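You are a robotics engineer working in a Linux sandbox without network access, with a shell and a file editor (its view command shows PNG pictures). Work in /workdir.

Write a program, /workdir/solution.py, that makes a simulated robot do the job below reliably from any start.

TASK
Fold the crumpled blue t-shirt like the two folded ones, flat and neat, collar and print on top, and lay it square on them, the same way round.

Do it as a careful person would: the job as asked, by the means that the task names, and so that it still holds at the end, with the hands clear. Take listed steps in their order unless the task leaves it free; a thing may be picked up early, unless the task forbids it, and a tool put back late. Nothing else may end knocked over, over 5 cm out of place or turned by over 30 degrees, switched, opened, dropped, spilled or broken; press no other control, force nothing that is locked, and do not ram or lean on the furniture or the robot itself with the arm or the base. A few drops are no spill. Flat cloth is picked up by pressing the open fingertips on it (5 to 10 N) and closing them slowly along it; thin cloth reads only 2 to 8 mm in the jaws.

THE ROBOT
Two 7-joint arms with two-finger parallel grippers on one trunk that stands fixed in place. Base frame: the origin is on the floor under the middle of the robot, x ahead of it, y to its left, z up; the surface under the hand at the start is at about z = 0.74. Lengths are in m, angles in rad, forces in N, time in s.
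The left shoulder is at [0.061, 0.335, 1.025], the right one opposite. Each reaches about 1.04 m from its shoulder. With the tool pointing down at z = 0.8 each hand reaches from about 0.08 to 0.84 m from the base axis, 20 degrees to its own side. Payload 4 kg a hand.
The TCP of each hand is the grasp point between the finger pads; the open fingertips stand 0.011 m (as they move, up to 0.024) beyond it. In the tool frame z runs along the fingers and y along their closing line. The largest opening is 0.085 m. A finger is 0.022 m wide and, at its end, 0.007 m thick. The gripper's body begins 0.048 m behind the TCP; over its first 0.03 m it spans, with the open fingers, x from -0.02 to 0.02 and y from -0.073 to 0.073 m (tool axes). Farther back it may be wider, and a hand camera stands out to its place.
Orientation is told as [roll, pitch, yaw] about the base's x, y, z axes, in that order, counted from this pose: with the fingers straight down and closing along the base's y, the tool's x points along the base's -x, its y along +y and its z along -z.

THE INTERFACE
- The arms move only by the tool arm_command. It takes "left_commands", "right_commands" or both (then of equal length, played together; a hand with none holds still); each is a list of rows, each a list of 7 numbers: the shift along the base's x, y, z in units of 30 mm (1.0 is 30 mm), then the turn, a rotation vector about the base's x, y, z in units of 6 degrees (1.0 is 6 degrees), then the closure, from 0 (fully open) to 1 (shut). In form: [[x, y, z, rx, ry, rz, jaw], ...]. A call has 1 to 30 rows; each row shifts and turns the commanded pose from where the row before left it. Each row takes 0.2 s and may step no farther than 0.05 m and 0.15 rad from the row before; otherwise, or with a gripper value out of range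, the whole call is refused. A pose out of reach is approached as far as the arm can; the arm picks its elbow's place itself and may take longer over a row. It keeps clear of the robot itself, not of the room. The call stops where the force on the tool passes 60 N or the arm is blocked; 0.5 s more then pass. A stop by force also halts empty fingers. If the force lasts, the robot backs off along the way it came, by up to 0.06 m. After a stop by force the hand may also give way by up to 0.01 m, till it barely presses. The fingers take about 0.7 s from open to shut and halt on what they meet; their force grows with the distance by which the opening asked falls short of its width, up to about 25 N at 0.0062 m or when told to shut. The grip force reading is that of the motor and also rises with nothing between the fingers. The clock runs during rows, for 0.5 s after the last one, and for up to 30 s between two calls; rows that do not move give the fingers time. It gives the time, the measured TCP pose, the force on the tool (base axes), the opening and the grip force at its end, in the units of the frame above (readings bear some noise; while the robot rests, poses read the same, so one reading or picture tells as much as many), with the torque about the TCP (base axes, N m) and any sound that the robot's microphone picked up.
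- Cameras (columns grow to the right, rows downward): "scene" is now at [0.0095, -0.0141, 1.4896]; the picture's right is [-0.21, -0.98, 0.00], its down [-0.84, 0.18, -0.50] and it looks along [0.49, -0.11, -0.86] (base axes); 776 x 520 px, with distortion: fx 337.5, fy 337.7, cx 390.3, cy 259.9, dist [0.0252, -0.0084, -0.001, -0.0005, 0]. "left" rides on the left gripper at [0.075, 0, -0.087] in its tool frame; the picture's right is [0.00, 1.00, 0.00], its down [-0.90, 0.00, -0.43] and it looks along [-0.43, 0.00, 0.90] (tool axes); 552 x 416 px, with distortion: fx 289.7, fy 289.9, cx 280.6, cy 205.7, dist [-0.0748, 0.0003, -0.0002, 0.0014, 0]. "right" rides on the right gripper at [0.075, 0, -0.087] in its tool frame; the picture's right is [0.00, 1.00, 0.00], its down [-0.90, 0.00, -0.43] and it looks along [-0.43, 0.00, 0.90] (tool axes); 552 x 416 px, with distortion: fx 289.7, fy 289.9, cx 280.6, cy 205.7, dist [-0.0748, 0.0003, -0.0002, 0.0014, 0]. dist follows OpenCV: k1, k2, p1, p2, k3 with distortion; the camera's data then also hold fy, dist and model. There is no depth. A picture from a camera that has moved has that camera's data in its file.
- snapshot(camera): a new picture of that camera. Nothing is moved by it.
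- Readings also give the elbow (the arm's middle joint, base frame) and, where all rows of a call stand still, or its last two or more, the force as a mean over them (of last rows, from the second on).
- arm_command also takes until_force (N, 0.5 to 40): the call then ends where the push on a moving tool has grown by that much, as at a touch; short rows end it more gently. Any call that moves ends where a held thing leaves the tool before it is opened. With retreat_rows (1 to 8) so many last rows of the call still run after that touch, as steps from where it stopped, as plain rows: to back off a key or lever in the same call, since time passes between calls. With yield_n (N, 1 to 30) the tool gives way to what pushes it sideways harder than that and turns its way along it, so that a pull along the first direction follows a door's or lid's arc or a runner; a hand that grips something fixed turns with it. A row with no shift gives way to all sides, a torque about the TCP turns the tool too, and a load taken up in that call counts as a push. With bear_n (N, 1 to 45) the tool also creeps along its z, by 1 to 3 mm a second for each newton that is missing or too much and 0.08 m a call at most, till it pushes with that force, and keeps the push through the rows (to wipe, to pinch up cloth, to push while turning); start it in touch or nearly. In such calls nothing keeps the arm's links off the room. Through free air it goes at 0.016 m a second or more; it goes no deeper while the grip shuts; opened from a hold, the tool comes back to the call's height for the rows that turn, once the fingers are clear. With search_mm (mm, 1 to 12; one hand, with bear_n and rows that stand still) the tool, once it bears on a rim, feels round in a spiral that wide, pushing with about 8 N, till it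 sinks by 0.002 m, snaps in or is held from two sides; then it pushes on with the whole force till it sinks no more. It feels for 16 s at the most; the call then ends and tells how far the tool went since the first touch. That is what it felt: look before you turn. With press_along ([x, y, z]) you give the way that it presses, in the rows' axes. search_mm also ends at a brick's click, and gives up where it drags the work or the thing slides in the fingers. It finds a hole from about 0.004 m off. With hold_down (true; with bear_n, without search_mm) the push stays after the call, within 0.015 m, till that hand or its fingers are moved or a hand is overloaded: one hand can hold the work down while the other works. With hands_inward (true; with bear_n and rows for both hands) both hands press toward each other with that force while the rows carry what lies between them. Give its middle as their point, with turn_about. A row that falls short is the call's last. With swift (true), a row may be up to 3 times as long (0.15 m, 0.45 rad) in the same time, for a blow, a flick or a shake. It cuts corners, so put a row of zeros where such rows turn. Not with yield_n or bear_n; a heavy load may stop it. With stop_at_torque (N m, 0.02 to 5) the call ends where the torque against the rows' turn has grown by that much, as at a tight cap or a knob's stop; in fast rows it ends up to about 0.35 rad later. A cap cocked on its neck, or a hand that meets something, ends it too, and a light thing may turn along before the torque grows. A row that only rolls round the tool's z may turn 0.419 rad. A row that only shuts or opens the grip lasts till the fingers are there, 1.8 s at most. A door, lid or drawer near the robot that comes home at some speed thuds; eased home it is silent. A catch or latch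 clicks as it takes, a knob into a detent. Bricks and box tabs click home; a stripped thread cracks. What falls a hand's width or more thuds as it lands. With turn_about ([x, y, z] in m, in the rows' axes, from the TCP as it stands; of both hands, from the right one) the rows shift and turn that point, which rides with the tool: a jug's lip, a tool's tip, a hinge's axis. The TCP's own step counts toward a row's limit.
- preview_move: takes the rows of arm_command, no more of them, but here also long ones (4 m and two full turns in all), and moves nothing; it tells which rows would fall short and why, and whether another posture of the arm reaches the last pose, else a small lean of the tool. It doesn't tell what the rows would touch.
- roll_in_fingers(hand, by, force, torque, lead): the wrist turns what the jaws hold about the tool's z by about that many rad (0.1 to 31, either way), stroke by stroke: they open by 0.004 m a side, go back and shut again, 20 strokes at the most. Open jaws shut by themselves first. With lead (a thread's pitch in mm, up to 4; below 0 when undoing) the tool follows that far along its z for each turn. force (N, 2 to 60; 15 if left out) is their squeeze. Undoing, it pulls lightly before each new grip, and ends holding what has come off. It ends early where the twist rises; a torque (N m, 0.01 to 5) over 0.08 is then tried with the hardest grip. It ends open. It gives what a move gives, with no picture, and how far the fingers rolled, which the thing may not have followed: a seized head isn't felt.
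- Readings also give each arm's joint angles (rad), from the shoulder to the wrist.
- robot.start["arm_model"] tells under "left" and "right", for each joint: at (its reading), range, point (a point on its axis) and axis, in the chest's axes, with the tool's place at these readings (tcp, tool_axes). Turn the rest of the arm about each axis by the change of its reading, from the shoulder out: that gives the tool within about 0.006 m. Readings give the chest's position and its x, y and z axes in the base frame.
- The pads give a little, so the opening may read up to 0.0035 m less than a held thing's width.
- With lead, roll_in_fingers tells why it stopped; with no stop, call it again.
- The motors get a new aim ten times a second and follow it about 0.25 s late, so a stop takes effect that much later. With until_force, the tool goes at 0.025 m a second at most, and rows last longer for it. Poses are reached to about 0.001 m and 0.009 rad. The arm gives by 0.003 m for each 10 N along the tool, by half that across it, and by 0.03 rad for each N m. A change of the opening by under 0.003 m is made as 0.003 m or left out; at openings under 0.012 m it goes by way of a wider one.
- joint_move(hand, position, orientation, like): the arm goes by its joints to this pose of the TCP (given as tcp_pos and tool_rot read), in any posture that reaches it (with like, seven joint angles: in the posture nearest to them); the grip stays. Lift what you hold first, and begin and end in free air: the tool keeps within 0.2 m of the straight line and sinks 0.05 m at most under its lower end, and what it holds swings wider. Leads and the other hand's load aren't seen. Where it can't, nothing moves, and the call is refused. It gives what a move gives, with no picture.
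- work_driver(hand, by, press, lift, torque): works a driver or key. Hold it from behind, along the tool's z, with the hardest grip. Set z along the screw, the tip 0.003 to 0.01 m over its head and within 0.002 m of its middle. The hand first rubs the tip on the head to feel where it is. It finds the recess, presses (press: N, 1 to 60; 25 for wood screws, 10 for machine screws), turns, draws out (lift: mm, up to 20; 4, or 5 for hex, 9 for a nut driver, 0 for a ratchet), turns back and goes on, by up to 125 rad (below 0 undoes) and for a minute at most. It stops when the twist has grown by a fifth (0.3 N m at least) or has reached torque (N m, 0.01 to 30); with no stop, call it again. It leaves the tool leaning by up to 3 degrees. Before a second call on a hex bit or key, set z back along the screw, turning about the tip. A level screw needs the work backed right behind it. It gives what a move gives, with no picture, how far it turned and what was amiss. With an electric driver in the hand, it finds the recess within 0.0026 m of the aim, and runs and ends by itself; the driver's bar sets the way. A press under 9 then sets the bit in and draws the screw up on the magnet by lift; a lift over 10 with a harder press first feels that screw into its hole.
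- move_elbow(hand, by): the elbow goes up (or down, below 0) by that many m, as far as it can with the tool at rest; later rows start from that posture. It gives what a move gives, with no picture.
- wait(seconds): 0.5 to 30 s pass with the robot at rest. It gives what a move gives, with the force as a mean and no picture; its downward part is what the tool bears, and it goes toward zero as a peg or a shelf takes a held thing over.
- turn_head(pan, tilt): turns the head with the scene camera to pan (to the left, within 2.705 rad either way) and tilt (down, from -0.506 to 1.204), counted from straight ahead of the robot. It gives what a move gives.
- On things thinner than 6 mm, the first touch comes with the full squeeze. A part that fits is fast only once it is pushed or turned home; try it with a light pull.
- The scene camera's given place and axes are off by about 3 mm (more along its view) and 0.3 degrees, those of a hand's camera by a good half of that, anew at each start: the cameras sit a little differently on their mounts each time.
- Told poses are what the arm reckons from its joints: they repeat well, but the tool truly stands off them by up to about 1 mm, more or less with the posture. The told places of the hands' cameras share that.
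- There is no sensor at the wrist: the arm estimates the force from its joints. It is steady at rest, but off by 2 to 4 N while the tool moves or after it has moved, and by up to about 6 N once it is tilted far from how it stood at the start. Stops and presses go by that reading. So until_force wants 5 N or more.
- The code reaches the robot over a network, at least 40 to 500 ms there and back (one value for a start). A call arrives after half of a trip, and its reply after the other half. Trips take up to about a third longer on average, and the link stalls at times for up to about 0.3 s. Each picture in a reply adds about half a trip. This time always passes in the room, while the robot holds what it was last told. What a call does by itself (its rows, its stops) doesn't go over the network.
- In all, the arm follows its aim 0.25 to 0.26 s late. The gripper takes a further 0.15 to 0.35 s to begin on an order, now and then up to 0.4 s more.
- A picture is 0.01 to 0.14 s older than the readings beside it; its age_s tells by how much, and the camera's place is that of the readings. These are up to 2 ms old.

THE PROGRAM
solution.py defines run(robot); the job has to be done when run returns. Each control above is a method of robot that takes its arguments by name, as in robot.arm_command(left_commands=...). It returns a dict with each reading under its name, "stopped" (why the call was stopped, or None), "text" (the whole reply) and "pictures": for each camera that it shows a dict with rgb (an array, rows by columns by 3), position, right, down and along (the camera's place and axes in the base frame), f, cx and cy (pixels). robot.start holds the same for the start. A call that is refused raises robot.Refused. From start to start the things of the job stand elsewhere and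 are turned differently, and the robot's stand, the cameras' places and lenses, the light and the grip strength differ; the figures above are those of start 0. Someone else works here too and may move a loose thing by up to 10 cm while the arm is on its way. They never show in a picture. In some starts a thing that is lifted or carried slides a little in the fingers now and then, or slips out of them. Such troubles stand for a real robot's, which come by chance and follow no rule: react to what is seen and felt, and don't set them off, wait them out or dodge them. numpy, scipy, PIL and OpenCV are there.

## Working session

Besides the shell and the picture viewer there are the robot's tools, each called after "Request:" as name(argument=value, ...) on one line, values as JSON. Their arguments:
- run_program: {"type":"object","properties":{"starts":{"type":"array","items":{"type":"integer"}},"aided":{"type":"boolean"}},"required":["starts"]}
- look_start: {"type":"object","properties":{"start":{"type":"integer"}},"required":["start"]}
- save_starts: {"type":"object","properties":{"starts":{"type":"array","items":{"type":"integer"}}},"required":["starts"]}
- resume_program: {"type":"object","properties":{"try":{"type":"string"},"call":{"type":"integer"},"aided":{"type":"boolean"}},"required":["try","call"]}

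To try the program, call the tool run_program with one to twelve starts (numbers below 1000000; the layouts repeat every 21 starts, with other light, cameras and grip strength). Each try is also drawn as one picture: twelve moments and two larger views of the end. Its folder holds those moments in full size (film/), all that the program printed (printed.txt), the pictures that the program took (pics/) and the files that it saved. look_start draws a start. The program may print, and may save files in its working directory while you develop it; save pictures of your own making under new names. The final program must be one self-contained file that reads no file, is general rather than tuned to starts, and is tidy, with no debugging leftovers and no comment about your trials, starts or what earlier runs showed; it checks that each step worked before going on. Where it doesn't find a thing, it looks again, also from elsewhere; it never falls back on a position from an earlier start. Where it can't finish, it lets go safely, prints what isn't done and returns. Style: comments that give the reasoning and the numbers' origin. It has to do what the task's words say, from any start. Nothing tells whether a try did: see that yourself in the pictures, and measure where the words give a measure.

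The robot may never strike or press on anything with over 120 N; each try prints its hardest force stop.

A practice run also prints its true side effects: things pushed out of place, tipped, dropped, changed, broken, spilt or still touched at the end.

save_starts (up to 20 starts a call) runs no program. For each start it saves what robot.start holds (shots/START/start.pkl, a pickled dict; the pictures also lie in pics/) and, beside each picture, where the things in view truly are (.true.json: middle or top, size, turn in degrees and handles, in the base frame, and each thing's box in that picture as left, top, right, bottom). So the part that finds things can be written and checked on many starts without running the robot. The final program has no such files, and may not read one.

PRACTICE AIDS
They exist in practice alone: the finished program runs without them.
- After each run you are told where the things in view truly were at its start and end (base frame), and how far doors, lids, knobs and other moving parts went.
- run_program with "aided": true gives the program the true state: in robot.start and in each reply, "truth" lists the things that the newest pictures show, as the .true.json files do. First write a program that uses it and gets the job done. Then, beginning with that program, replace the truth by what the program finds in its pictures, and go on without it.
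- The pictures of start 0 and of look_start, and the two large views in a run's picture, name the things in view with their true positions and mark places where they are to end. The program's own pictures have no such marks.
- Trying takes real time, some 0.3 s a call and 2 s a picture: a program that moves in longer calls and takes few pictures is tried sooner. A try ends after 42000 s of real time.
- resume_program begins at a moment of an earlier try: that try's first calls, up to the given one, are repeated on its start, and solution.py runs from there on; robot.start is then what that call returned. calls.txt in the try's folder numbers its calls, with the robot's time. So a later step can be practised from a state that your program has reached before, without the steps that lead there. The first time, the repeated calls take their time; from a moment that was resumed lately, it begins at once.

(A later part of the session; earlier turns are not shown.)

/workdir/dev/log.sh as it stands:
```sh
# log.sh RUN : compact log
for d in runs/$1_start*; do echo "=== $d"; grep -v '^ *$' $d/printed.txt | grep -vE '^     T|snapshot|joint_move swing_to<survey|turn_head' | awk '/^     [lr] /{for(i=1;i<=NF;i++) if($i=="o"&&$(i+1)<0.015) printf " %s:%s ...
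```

```bash
cd /workdir; cat dev/fake2.py dev/fake.py dev/kin.py; cat dev/y_air.py
```

```text
"""Kinematic check of the folding steps on synthetic geometry."""
src=open('dev/fake.py').read().split('import solution')[0]; exec(src)
import solution as S, json, io, contextlib, types
np.set_printoptions(suppress=True,precision=2,linewidth=200)
FR={0:.19,10:.19,18:.19,12:.246,3:.29,19:.39,4:.39,5:.496}
def seg(p,q,n=6): return p+np.linspace(0,1,n)[:,None]*(q-p)
class F2(Fake):
    def arm_command(s,**kw):
        n=max(len(kw.get(h+'_commands',[])) for h in S.HANDS); clear=9; W=set()
        for i in range(n):
            b=io.StringIO()
            with contextlib.redirect_stdout(b): r=Fake.arm_command(s,**{k:(v[i:i+1] if k.endswith('commands') else v) for k,v in kw.items()})
            for l in b.getvalue().split('\n'):
                if l.strip(): W.add(re.sub(r' row \d+','',l.strip()[5:]))
            B=[]
            for h in S.HANDS:
                x,Rm,_,pts=s.arm[h].fk(s.arm[h].q); z=Rm[:,2]; tip=x+S.TIP*z
                B.append(np.vstack([tip-S.HAND_BALLS[:,:1]*z+S.HAND_BALLS[:,1:2]*Rm[:,0],pts[5]+np.array([.33,.67,1])[:,None]*(pts[3]-pts[5]),pts[3]+np.array([.25,.5])[:,None]*(pts[1]-pts[3])]))
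            clear=min(clear,(S.cdist(*B)-S.BALL_RADII[:,None]-S.BALL_RADII).min())
        fr=sys._getframe(1); names=[]
        while fr: names.append(fr.f_code.co_name); fr=fr.f_back
        if W or clear<0.04 or os.environ.get('A'): print('   ',[n for n in names if n not in('run','play','<module>')][:2],'clear',round(clear,3),sorted(W)[-3:])
        return r
import re
for k in map(int,sys.argv[1:]):
  for side in (-1,1):
    f=F2(k,[f'shots/{k}/pics/000_scene.png']); job=S.Job(f); job.front=FR[k]; job.arms.wall=job.front+0.7; job.far=min(job.arms.wall-0.07,0.98)
    with contextlib.redirect_stdout(io.StringIO()):
        for h in ('right','left'): job.arms.swing_to(h,S.PARK[h],S.PARK_STANCE,S.PARK_JOINTS[h])
    job.pile=S.find_pile(job.snapshot()); print(k,'side',side,'pile',job.pile.origin,round(np.degrees(job.pile.angle)))
    near=max(job.front+0.04,0.31)
    job.pinch_corners=lambda c: job.pinch({h:x.point for h,x in c.items()},dict.fromkeys(S.HANDS,0.),free=True)
    job.view=types.SimpleNamespace(ink=np.ones(99,bool)); sh=types.SimpleNamespace(mask=np.ones(99,bool),centre=np.array([near+0.35,-0.2]))
    C=lambda p: S.Corner(np.array(p),None,0,0)
    job.lay_by_side(sh,C((near+0.15,-0.21-side*0.14)),C((near+0.17,-0.21+side*0.16)))
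    frame=S.Frame((near+0.235,-0.21-side*0.215),side*np.pi/2,side)
    job.fold_sides(frame,frame.world([(u,S.FOLD_V) for u in S.FOLD_ENDS]))
    if side==1:
        beside = job.pile.world(S.rectangle(S.FOLDED_LENGTH, S.FOLDED_WIDTH))[:, 1].min() - 0.17
        strip=S.Frame((max(job.front + 0.03, 0.38), min(-0.07, beside)),0)
        job.halve_and_stack(strip,S.Outline(S.region(strip.world(S.rectangle(0.43,0.18,(0.215,0))))))
"""Dry run: a kinematic stand-in that replays saved pictures, to catch coding errors. usage: fake.py start pic1 pic2 ..."""
import sys,pickle,glob,numpy as np,copy; sys.path.insert(0,'dev'); sys.path.insert(0,'.')
from u import loadpic
from scipy.spatial.transform import Rotation as R
from kin import Arm,DOWN
import os
P,K=(3,0.2) if os.environ.get('M','3')=='3' else (1,0.03)
class Refused(Exception): pass
class Fake:
    Refused=Refused
    def __init__(s,k,pics):
        s.start=pickle.load(open(f'shots/{k}/start.pkl','rb')); s.s={a:b for a,b in s.start.items() if a!='pictures'}; s.s['text']=''; s.s['stopped']=None; s.pics=pics
        s.arm={h:Arm(s.start['arm_model'][h]) for h in ('left','right')}
    def arm_command(s,**kw):
        for h in ('left','right'):
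            rows=kw.get(h+'_commands')
            if rows is None: continue
            assert 1<=len(rows)<=30
            a=s.arm[h]; half=np.diff(a.rng)[:,0]/2; mid=a.rng.mean(1); log=[]
            for r in rows:
                lim=3 if kw.get('swift') else 1
                assert np.linalg.norm(r[:3])*0.03<=0.05*lim and np.linalg.norm(r[3:6])*np.radians(6)<=0.15*lim,r
                for _ in range(2):
                    s.s[h+'_tcp_pos']=np.array(s.s[h+'_tcp_pos'])+np.array(r[:3])*0.015
                    rr=R.from_rotvec(np.array(r[3:6])*np.radians(3))*R.from_euler('xyz',s.s[h+'_tool_rot']); s.s[h+'_tool_rot']=rr.as_euler('xyz')
                    a.q=a.solve(a.q,s.s[h+'_tcp_pos'],rr.as_matrix()@DOWN,k=K,ref=lambda q:-np.sign(q-mid)*np.abs((q-mid)/half)**P/half*9,n=4)
                    x,_,_,pts=a.fk(a.q); log.append((pts[3,1],abs(a.q[1]),np.linalg.norm(x-s.s[h+'_tcp_pos']),np.max((np.abs(a.q-mid)/half)[[0,1,2,4,5,6]]),pts[3,0]))
                s.s[h+'_elbow']=pts[3]; s.s[h+'_joint angles']=list(a.q)
                if os.environ.get('V')==h: print('        ',np.round(a.q,2),'w',np.round(pts[5],2),'e',np.round(pts[3],2))
                s.s[h+'_opening']=max(0.003,0.085*(1-r[6]))
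            n=len(rows); log=np.array(log); w=[]
            if h=='left' and log[:,0].max()>0.33: w.append(f'elbow y {log[:,0].max():.2f}')
            if log[:,1].min()<0.2: w.append(f'j2 {log[:,1].min():.2f}')
            if log[:,2].max()>0.004: w.append(f'short {log[:,2].max():.3f} row {log[:,2].argmax()//2}')
            if log[:,3].max()>0.85: w.append(f'limit {log[:,3].max():.2f}')
            if log[:,4].min()<0.08: w.append(f'elbow x {log[:,4].min():.2f}')
            if w: print('     WARN',h,*w)
        s.s['time_s']=round(s.s['time_s']+0.2*n+1,1)
        return dict(s.s)
    def joint_move(s,hand,position,orientation,like=None):
        s.s[hand+'_tcp_pos']=np.array(position); s.s[hand+'_tool_rot']=orientation; a=s.arm[hand]; a.q=a.solve(np.array(like,float),np.array(position),R.from_euler('xyz',orientation).as_matrix()@DOWN,n=40); print('q',a.q); return dict(s.s)
    def turn_head(s,**k): return dict(s.s)
    def wait(s,**k): return dict(s.s)
    def snapshot(s,camera):
        f=s.pics.pop(0) if len(s.pics)>1 else s.pics[0]
        return dict(s.s,pictures={camera:loadpic(f[:-4])})
import solution
solution.run(Fake(int(sys.argv[1]),sys.argv[2:]))
import numpy as np, pickle
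from scipy.spatial.transform import Rotation as R
DOWN=np.diag([-1.,1,-1])
def rot(a,t):
    K=np.array([[0,-a[2],a[1]],[a[2],0,-a[0]],[-a[1],a[0],0]]); return np.eye(3)+np.sin(t)*K+(1-np.cos(t))*K@K
class Arm:
    def __init__(s,m):
        s.at=np.array(m['at']); s.P=np.array(m['point'])+[0,0,1.025]; s.A=np.array(m['axis']); s.A/=np.linalg.norm(s.A,axis=1)[:,None]
        s.tcp=np.array(m['tcp'])+[0,0,1.025]; s.T=np.array(m['tool_axes']).T; s.rng=np.array(m['range']); s.q=s.at.copy()
    def fk(s,q):
        Rm=np.eye(3); t=np.zeros(3); P=[];A=[]
        for i in range(7):
            p=Rm@s.P[i]+t; a=Rm@s.A[i]; P.append(p); A.append(a)
            r=rot(a,q[i]-s.at[i]); Rm=r@Rm; t=r@(t-p)+p
        x=Rm@s.tcp+t; P=np.array(P); A=np.array(A)
        return x,Rm@s.T,np.vstack([np.cross(A,x-P).T,A.T]),P
    def solve(s,q,x,T,W=np.ones(7),k=0,ref=None,n=6):
        q=q.copy()
        for i in range(n):
            p,Tm,J,_=s.fk(q); e=np.r_[x-p,R.from_matrix(T@Tm.T).as_rotvec()]
            Ji=(J*W).T@np.linalg.inv((J*W)@J.T+1e-5*np.eye(6))
            dq=Ji@e
            if k and i<1: dq+=(np.eye(7)-Ji@J)@(k*(ref(q) if callable(ref) else ref-q))
            dq*=min(1,0.3/max(np.abs(dq).max(),1e-9))
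            q=np.clip(q+dq,s.rng[:,0],s.rng[:,1])
            if np.abs(e).max()<2e-4 and i: break
        return q

def run(robot):
    """Rehearsal in the air with an imagined shirt."""
    global TABLE
    job = Job(robot); job.survey()
    TABLE += float(os.environ.get("UP", 0.075))
    job.holding = lambda: list(HANDS)
    job.snapshot = lambda: None
    job.peek = lambda at: None
    job.view = job.view or View(job.picture, 0)
    u, v = OUTLINE.T
    def make(frame, lo, hi): return Outline(region(frame.world(np.c_[u, np.clip(v, lo, hi)])))
    def attempt(name, f, *a):
        print('=====', name)
        try: f(*a)
        except Setback as e:
            print('SETBACK', e); job.arms.by(HANDS, [0, 0, 0.05], opening=0.04); job.park()
    for sgn in (1, -1):
        ang = -sgn * np.pi / 2
        x = np.clip(job.front - 0.02, 0.33, 0.44) + 0.2
        fr = Frame((x + 0.08, MIDDLE_Y + sgn * 0.2), ang - sgn * 0.3, -sgn)
        sh = make(fr, -1, 1)
        if sgn > 0:
            job.view.yellow[:] = True
            attempt('side', job.lay_by_side, sh, *find_side(sh))
        fr = Frame((x - 0.04, MIDDLE_Y + sgn * 0.23), ang + sgn * 0.3, -sgn)
        attempt('first', job.fold_first_side, fr, make(fr, -1, 1))
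        fr = Frame((max(job.front + 0.045, 0.46) - 0.018 + FOLD_V, MIDDLE_Y + sgn * 0.22), ang, sgn)
        attempt('second', job.fold_second_side, fr, make(fr, -FOLD_V, 1))
        attempt('stack', job.halve_and_stack, fr, make(fr, -FOLD_V, FOLD_V))
```

```bash
cd /workdir; sh dev/log.sh 014 | grep -v '^body' | cut -c1-190 | head -190
```

```text
=== runs/014_start10

pile [0.513 0.227] 29.399504655007206 front 0.18999999999999906
#5 [31.3] pinch<take_ends 13  r:0.0061/5.5
#6 [36.1] take_ends<open_up 16  r:0.0023/25.4
#8 [41.9] pinch<take_ends 13  l:0.0036/25.6
#9 [45.0] stretch_and_lay<open_up 7  l:0.0036/26.0 r:0.0023/25.5
#10 [47.2] stretch_and_lay<open_up 6 stopped in row 4 (left hand): ; the commanded pose now l l:0.0036/25.7 r:0.0023/26.0
span 0.461469832885447
#11 [51.6] stretch_and_lay<open_up 13  l:0.0036/25.5 r:0.0023/25.8
#13 [55.1] open_up 4 
strip [ 0.712 -0.019] -91.2 [ 0.108  0.11   0.106  0.106  0.105  0.103  0.109  0.116  0.098 -0.116 -0.122 -0.112 -0.1   -0.083 -0.081 -0.109 -0.126 -0.132] hem -0.056 whe
#15 [64.4] pinch<pinch_corners 11  l:0.0036/26.0 r:0.0032/25.6
side lay -1.0 ink 152 span 0.3005369879589939
#16 [71.7] lay_by_side 26  l:0.0036/26.1 r:0.0032/26.1
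#17 [75.3] park<lay_by_side 7 
#19 [89.1] pinch<fold_sides 14  l:0.0071/6.8 r:0.0036/25.4
#20 [95.5] fold_sides 21  l:0.0061/3.6 r:0.0032/26.1
#22 [100.8] fold_sides 16  l:0.0061/3.4 r:0.0032/25.7
#23 [103.4] park<fold_sides 8 
     !! left hand out of reach, approached as far as the arm can: row 3 (row 3: the arm would meet the other arm; short by 0.015 m and 0.0 rad)
#24 [105.6] park<fold_sides 2 
     !! left hand out of reach, approached as far as the arm can: row 1 (row 1: the arm would meet the other arm; short by 0.041 m and 0.0 rad)
#25 [108.8] joint_move swing_to<park<fold_sides  
#26 [111.4] joint_move swing_to<park<fold_sides  
strip [ 0.375 -0.085] -0.8 [ 0.092  0.097  0.101  0.103  0.104  0.1    0.101  0.099  0.097 -0.094 -0.097 -0.099 -0.101 -0.102 -0.102 -0.102 -0.101 -0.101] hem -0.03 wheel
#28 [125.7] pinch<halve_and_stack 15  l:0.0048/16.4 r:0.0063/13.1
#29 [130.7] halve_and_stack 19  l:0.0044/15.7 r:0.0061/11.6
#31 [135.1] halve_and_stack 14  l:0.0044/15.2 r:0.0053/25.6
#33 [140.6] park<peek<halve_and_stack 15 
#35 [143.4] park<peek<halve_and_stack 8 
=== runs/014_start16

pile [0.684 0.197] -24.219476854550233 front 0.39399999999999924
#5 [26.8] pinch<take_ends 13  r:0.0023/42.2
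#6 [31.5] take_ends<open_up 16  r:0.0023/42.4
#8 [40.5] pinch<take_ends 13  l:0.0029/42.6
#9 [43.5] stretch_and_lay<open_up 7  l:0.0029/42.9 r:0.0023/43.1
#10 [46.1] stretch_and_lay<open_up 7 stopped in row 5 (left hand): ; the commanded pose now l l:0.0029/42.8 r:0.0023/43.3
span 0.4603331661154852
#11 [50.6] stretch_and_lay<open_up 13  l:0.0029/42.6 r:0.0023/42.6
#13 [53.1] open_up 4 
#15 [62.0] pinch<pinch_corners 11  l:0.002/43.0 r:0.0032/42.9
side lay -1.0 ink 81 span 0.28584935999665584
#16 [69.4] lay_by_side 27  l:0.002/43.1 r:0.0032/42.6
#17 [72.7] park<lay_by_side 6 
#19 [81.8] pinch<pinch_corners 13  l:0.0036/43.0 r:0.0032/42.3
side lay -1.0 ink 386 span 0.3078994622656468
#20 [89.5] lay_by_side 29  l:0.0036/42.7 r:0.0032/42.4
#21 [92.1] park<lay_by_side 6 
#23 [101.6] pinch<fold_sides 14  l:0.0023/42.5 r:0.0032/42.9
#24 [107.1] fold_sides 21  l:0.0023/42.9 r:0.0032/42.8
#26 [113.3] fold_sides 16  l:0.0023/43.0 r:0.0029/42.8
#27 [118.4] park<fold_sides 8 stopped in row 8 (left hand): the arm was blocked (upper arm on something outside); the commanded pose is now the m
#28 [119.9] park<fold_sides 2 
#29 [123.6] joint_move swing_to<park<fold_sides  
#30 [125.8] joint_move swing_to<park<fold_sides  
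strip [ 0.417 -0.107] -1.3 [ 0.089  0.098  0.1    0.101  0.098  0.094  0.091  0.088  0.087 -0.098 -0.095 -0.096 -0.093 -0.095 -0.094 -0.093 -0.092 -0.09 ] hem -0.012 whee
#32 [135.7] pinch<halve_and_stack 15  l:0.0029/43.3 r:0.0036/42.5
#33 [140.8] halve_and_stack 17  l:0.0029/42.5 r:0.0036/42.7
#35 [144.9] halve_and_stack 14  l:0.0023/42.2 r:0.0032/42.8
#37 [149.2] park<peek<halve_and_stack 11 
#39 [151.1] park<peek<halve_and_stack 4 
=== runs/014_start5

pile [0.683 0.244] 7.220979172498496 front 0.49599999999999933
#5 [26.6] pinch<take_ends 13  r:0.0021/27.6
#6 [30.3] take_ends<open_up 16  r:0.0021/27.4
#8 [38.9] pinch<take_ends 12  l:0.0029/27.6
#9 [41.8] stretch_and_lay<open_up 7  l:0.0029/27.7 r:0.0021/27.8
#10 [44.1] stretch_and_lay<open_up 6 stopped in row 5 (left hand): ; the commanded pose now l l:0.0029/27.5 r:0.0025/28.2
span 0.471515504818987
#11 [47.6] stretch_and_lay<open_up 10  l:0.0029/27.7 r:0.0021/27.8
#13 [50.8] open_up 4 
strip [ 0.825 -0.018] -88.6 [ 0.118  0.115  0.115  0.114  0.11   0.108  0.102  0.107  0.105 -0.102 -0.137 -0.148 -0.127 -0.101 -0.074 -0.098 -0.119 -0.126] hem -0.055 whe
#15 [59.4] pinch<pinch_corners 12  l:0.0025/27.4 r:0.0032/27.8
side lay -1.0 ink 89 span 0.2515748062247775
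#16 [66.2] lay_by_side 25  l:0.0025/27.2 r:0.0032/27.8
#17 [68.7] park<lay_by_side 6 
#19 [77.9] pinch<fold_sides 14  l:0.0036/27.8 r:0.0032/28.0
#20 [83.3] fold_sides 21  l:0.0032/27.4 r:0.0032/27.6
#22 [87.6] fold_sides 16  l:0.0032/28.1 r:0.0032/27.8
     !! left hand out of reach, approached as far as the arm can: row 12 (row 12: the arm would meet the other arm; short by 0.026 m and 0.017 rad)
Setback: a move was cut short
#23 [93.0] park<clear 13 
     !! left hand out of reach, approached as far as the arm can: row 8 (row 8: the arm would meet the other arm; short by 0.003 m and 0.0 rad)
#24 [94.8] park<clear 2 
#25 [98.0] joint_move swing_to<park<clear  
#26 [102.8] joint_move swing_to<park<clear  
#28 [107.9] pinch<take_ends 13  r:0.0032/27.4
#29 [111.8] take_ends<open_up 16  r:0.0032/27.2
#31 [116.2] pinch<take_ends 12  l:0.0025/27.7
#32 [118.6] stretch_and_lay<open_up 7  l:0.0025/27.3 r:0.0032/27.8
#33 [121.5] stretch_and_lay<open_up 7 stopped in row 7 (left hand): ; the commanded pose now l:0.0025/28.1 r:0.0032/27.7
span 0.4971514652150595
#34 [124.5] stretch_and_lay<open_up 11  l:0.0025/27.7 r:0.0032/28.2
#36 [127.0] open_up 4 
#38 [130.0] pinch<pinch_corners 13 
     !! left hand out of reach, approached as far as the arm can: row 4 (row 4: the arm would meet the other arm; short by 0.039 m and 0.07 rad)
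Setback: a move was cut short
#39 [134.0] park<clear 11 
=== runs/014_start9

pile [0.448 0.227] 14.108153952913677 front 0.2479999999999991
#5 [22.4] pinch<take_ends 13  r:0.0023/37.1
#6 [27.1] take_ends<open_up 16  r:0.0023/37.4
#8 [32.1] pinch<take_ends 13  l:0.0029/37.8
#9 [34.5] stretch_and_lay<open_up 7  l:0.0029/37.8 r:0.002/37.9
#10 [36.8] stretch_and_lay<open_up 7 stopped in row 4 (left hand): ; the commanded pose now l l:0.0029/37.9 r:0.002/37.2
span 0.4539630782306445
#11 [40.9] stretch_and_lay<open_up 13  l:0.0029/38.1 r:0.0023/38.1
#13 [43.4] open_up 4 
strip [ 0.701 -0.025] -88.8 [ 0.123  0.12   0.113  0.116  0.108  0.108  0.102  0.103  0.097 -0.126 -0.134 -0.121 -0.108 -0.093 -0.082 -0.098 -0.113 -0.12 ] hem -0.056 whe
#15 [52.5] pinch<pinch_corners 12  l:0.0023/37.6 r:0.0036/38.0
side lay -1.0 ink 180 span 0.3067575829302441
#16 [59.5] lay_by_side 26  l:0.0023/38.0 r:0.0036/37.8
#17 [63.0] park<lay_by_side 7 
#19 [72.3] pinch<fold_sides 14  l:0.0032/37.8 r:0.0032/37.9
#20 [78.2] fold_sides 20  l:0.0032/37.5 r:0.0032/37.9
#22 [83.6] fold_sides 16  l:0.0032/37.7 r:0.0032/38.1
#23 [87.8] park<fold_sides 8 
strip [ 0.393 -0.07 ] -1.3 [ 0.097  0.102  0.106  0.105  0.095  0.099  0.097  0.096  0.095 -0.102 -0.101 -0.1   -0.101 -0.101 -0.1   -0.099 -0.098 -0.096] hem -0.023 whee
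#25 [97.4] pinch<halve_and_stack 15  l:0.0043/37.8 r:0.0043/37.8
#26 [102.5] halve_and_stack 17  l:0.0043/37.8 r:0.004/37.4
#28 [106.4] halve_and_stack 14  l:0.0043/38.2 r:0.004/38.0
#30 [111.6] park<peek<halve_and_stack 14 
#32 [113.8] park<peek<halve_and_stack 7 
```

```bash
cd /workdir; grep -A3 -E "^#(23|24|26|27|28|29) " runs/014_start16/printed.txt | grep -v "^     T" | cut -c1-220; grep -E "^ +l " runs/01[34]_start*/printed.txt | awk -F'elb' '{print $2, $1}' | tr -d '[]' | awk '$2>0.31' | cut -c1-170 | head -30; cat runs/014_start16/calls.txt | sed -n 25,28p | cut -c1-600
```

```text
#23 [1255s t=101.6] arm_command play<pinch<fold_sides 14 
     l [ 0.52  -0.003  0.742] face -1.40 z 0.00,-0.01 F [0.0, 1.3, 4.5] o 0.0023 42.5 elb [0.35 0.16 1.28]
     r [ 0.581 -0.354  0.742] face -1.41 z -0.00,0.00 F [-0.5, -0.1, 7.5] o 0.0032 42.9 elb [ 0.38 -0.22  1.27]
#24 [1341s t=107.1] arm_command play<fold_sides<work 21 
     l [ 0.43  -0.158  1.093] face -0.00 z -0.00,-0.25 F [0.1, 1.1, -0.2] o 0.0023 42.9 elb [0.22 0.16 1.37]
     r [ 0.815 -0.161  1.09 ] face 0.03 z 0.53,0.14 F [0.9, 0.0, -1.4] o 0.0032 42.8 elb [ 0.33 -0.22  1.33]
#25 [1346s t=None] snapshot snapshot<fold_sides<work  
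--
#26 [1436s t=113.3] arm_command play<fold_sides<work 16 
     l [ 0.433 -0.193  0.756] face 0.00 z -0.00,-0.00 F [0.0, 0.3, 0.4] o 0.0023 43.0 elb [0.33 0.07 1.22]
     r [ 0.812 -0.196  0.755] face 0.05 z 0.23,0.45 F [1.1, 1.4, 1.3] o 0.0029 42.8 elb [ 0.45 -0.31  1.17]
#27 [1475s t=118.4] arm_command park<fold_sides<work 8 stopped in row 8 (left hand): the arm was blocked (upper arm on something outside); the commanded pose is now the measured one
     l [0.633 0.145 1.018] face -0.02 z 0.30,-0.01 F [1.3, -0.1, 0.7] o 0.0304 0.0 elb [0.31 0.37 1.36]
     r [ 0.678 -0.379  1.001] face 0.00 z 0.34,0.05 F [0.2, 0.6, 0.7] o 0.0301 0.0 elb [ 0.27 -0.3   1.39]
#28 [1477s t=119.9] arm_command park<fold_sides<work 2 
     l [0.633 0.145 1.119] face -0.02 z 0.30,-0.01 F [1.2, 0.9, 1.0] o 0.0403 0.1 elb [0.3  0.35 1.37]
     r [ 0.678 -0.378  1.101] face 0.00 z 0.33,0.05 F [-0.6, -0.7, 0.1] o 0.04 0.1 elb [ 0.26 -0.31  1.39]
#29 [1483s t=123.6] joint_move swing_to<park<fold_sides<work  
     l [0.66  0.2   1.041] face -0.01 z 0.34,0.00 F [1.4, -1.5, 1.4] o 0.0403 0.1 elb [0.24 0.28 1.4 ]
     r [ 0.678 -0.378  1.101] face 0.00 z 0.33,0.05 F [-0.6, -0.1, -0.6] o 0.04 0.1 elb [ 0.27 -0.31  1.39]
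#30 [1487s t=125.8] joint_move swing_to<park<fold_sides<work  
 0.27 0.34 1.39 runs/013_start10/printed.txt:     l 0.522 0.152 1.013 face 3.14 z 0.00,0.00 F 0.0, -0.6, 0.3 o 0.0853 0.1 
 0.18 0.35 1.43 runs/013_start16/printed.txt:     l 0.43  0.164 1.044 face 3.14 z 0.00,0.00 F 0.6, -0.2, 0.8 o 0.0851 0.1 
 0.24 0.33 1.4  runs/013_start5/printed.txt:     l 0.512 0.183 0.998 face 3.14 z 0.00,0.00 F -0.3, -0.1, 0.1 o 0.0851 0.1 
 0.29 0.34 1.38 runs/013_start9/printed.txt:     l 0.525 0.141 1.005 face -3.14 z 0.00,0.00 F 0.6, -1.3, -1.3 o 0.0851 0.0 
 0.27 0.34 1.39 runs/014_start10/printed.txt:     l 0.522 0.152 1.013 face 3.14 z 0.00,0.00 F 0.0, -0.6, 0.3 o 0.0853 0.1 
 0.18 0.35 1.43 runs/014_start16/printed.txt:     l 0.43  0.164 1.044 face 3.14 z 0.00,0.00 F 0.6, -0.2, 0.8 o 0.0851 0.1 
 0.31 0.37 1.36 runs/014_start16/printed.txt:     l 0.633 0.145 1.018 face -0.02 z 0.30,-0.01 F 1.3, -0.1, 0.7 o 0.0304 0.0 
 0.3  0.35 1.37 runs/014_start16/printed.txt:     l 0.633 0.145 1.119 face -0.02 z 0.30,-0.01 F 1.2, 0.9, 1.0 o 0.0403 0.1 
 0.24 0.33 1.4  runs/014_start5/printed.txt:     l 0.512 0.183 0.998 face 3.14 z 0.00,0.00 F -0.3, -0.1, 0.1 o 0.0851 0.1 
 0.29 0.34 1.38 runs/014_start9/printed.txt:     l 0.525 0.141 1.005 face -3.14 z 0.00,0.00 F 0.0, -1.6, -0.9 o 0.0851 0.0 
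 0.27 0.34 1.39 runs/014_start9/printed.txt:     l 0.66  0.198 1.04  face -0.00 z 0.34,-0.00 F 1.0, 0.7, 0.5 o 0.0304 0.0 
 0.29 0.38 1.38 runs/014_start9/printed.txt:     l 0.661 0.2   1.041 face -0.01 z 0.34,0.00 F 0.8, -1.2, -1.3 o 0.0851 0.1 
25 107.3 s snapshot
26 113.3 s arm_command
27 118.4 s arm_command
28 119.9 s arm_command
```

```bash
cd /workdir; grep -h "^strip" runs/014_start{10,16,9}/printed.txt | sed 's/\] hem/]\n    hem/' | cut -c1-200; grep -A2 -E "pinch<halve" runs/014_start{10,16,9}/printed.txt | cut -c1-200; ls runs/014_start9/pics runs/014_start9/film
```

```text
strip [ 0.712 -0.019] -91.2 [ 0.108  0.11   0.106  0.106  0.105  0.103  0.109  0.116  0.098 -0.116 -0.122 -0.112 -0.1   -0.083 -0.081 -0.109 -0.126 -0.132]
    hem -0.056 wheel [0.265 0.091] 29.0 area 0.0896
strip [ 0.375 -0.085] -0.8 [ 0.092  0.097  0.101  0.103  0.104  0.1    0.101  0.099  0.097 -0.094 -0.097 -0.099 -0.101 -0.102 -0.102 -0.102 -0.101 -0.101]
    hem -0.03 wheel [ 0.28  -0.025] 11.1 area 0.0839
strip [ 0.417 -0.107] -1.3 [ 0.089  0.098  0.1    0.101  0.098  0.094  0.091  0.088  0.087 -0.098 -0.095 -0.096 -0.093 -0.095 -0.094 -0.093 -0.092 -0.09 ]
    hem -0.012 wheel [ 0.292 -0.014] 2.2 area 0.0794
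strip [ 0.701 -0.025] -88.8 [ 0.123  0.12   0.113  0.116  0.108  0.108  0.102  0.103  0.097 -0.126 -0.134 -0.121 -0.108 -0.093 -0.082 -0.098 -0.113 -0.12 ]
    hem -0.056 wheel [0.277 0.094] 25.3 area 0.0915
strip [ 0.393 -0.07 ] -1.3 [ 0.097  0.102  0.106  0.105  0.095  0.099  0.097  0.096  0.095 -0.102 -0.101 -0.1   -0.101 -0.101 -0.1   -0.099 -0.098 -0.096]
    hem -0.023 wheel [ 0.279 -0.022] 6.0 area 0.0853
runs/014_start10/printed.txt:#28 [1645s t=125.7] arm_command play<pinch<halve_and_stack 15 
runs/014_start10/printed.txt-     l [0.583 0.004 0.744] face 1.56 z 0.00,-0.06 F [0.5, -1.0, 9.8] o 0.0048 16.4 elb [0.28 0.01 1.18]
runs/014_start10/printed.txt-     r [ 0.579 -0.178  0.743] face 1.56 z 0.01,0.06 F [-0.3, 0.8, 4.7] o 0.0063 13.1 elb [ 0.39 -0.32  1.29]
--
runs/014_start16/printed.txt:#32 [1627s t=135.7] arm_command play<pinch<halve_and_stack 15 
runs/014_start16/printed.txt-     l [ 0.625 -0.026  0.745] face 1.56 z 0.01,-0.12 F [0.1, 0.7, 6.2] o 0.0029 43.3 elb [0.32 0.02 1.16]
runs/014_start16/printed.txt-     r [ 0.621 -0.194  0.743] face 1.56 z -0.00,0.12 F [0.0, 1.3, 4.6] o 0.0036 42.5 elb [ 0.4  -0.35  1.27]
--
runs/014_start9/printed.txt:#25 [1159s t=97.4] arm_command play<pinch<halve_and_stack 15 
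runs/014_start9/printed.txt-     l [0.602 0.006 0.746] face 1.55 z 0.01,-0.13 F [1.4, -1.5, 6.0] o 0.0043 37.8 elb [0.34 0.1  1.24]
runs/014_start9/printed.txt-     r [ 0.598 -0.163  0.743] face 1.55 z 0.01,0.12 F [-0.5, -0.7, 7.4] o 0.0043 37.8 elb [ 0.38 -0.28  1.29]
runs/014_start9/film:
00_0s.png
01_16s.png
02_27s.png
03_41s.png
04_43s.png
05_59s.png
06_72s.png
07_78s.png
08_88s.png
09_103s.png
10_114s.png
11_114s.png

runs/014_start9/pics:
000_left.json
000_left.png
000_right.json
000_right.png
000_scene.json
000_scene.png
006_scene.json
006_scene.png
010_scene.json
010_scene.png
017_scene.json
017_scene.png
019_scene.json
019_scene.png
025_scene.json
025_scene.png
030_scene.json
030_scene.png
034_scene.json
034_scene.png
039_scene.json
039_scene.png
041_scene.json
041_scene.png
043_left.json
043_left.png
046_scene.json
046_scene.png
```

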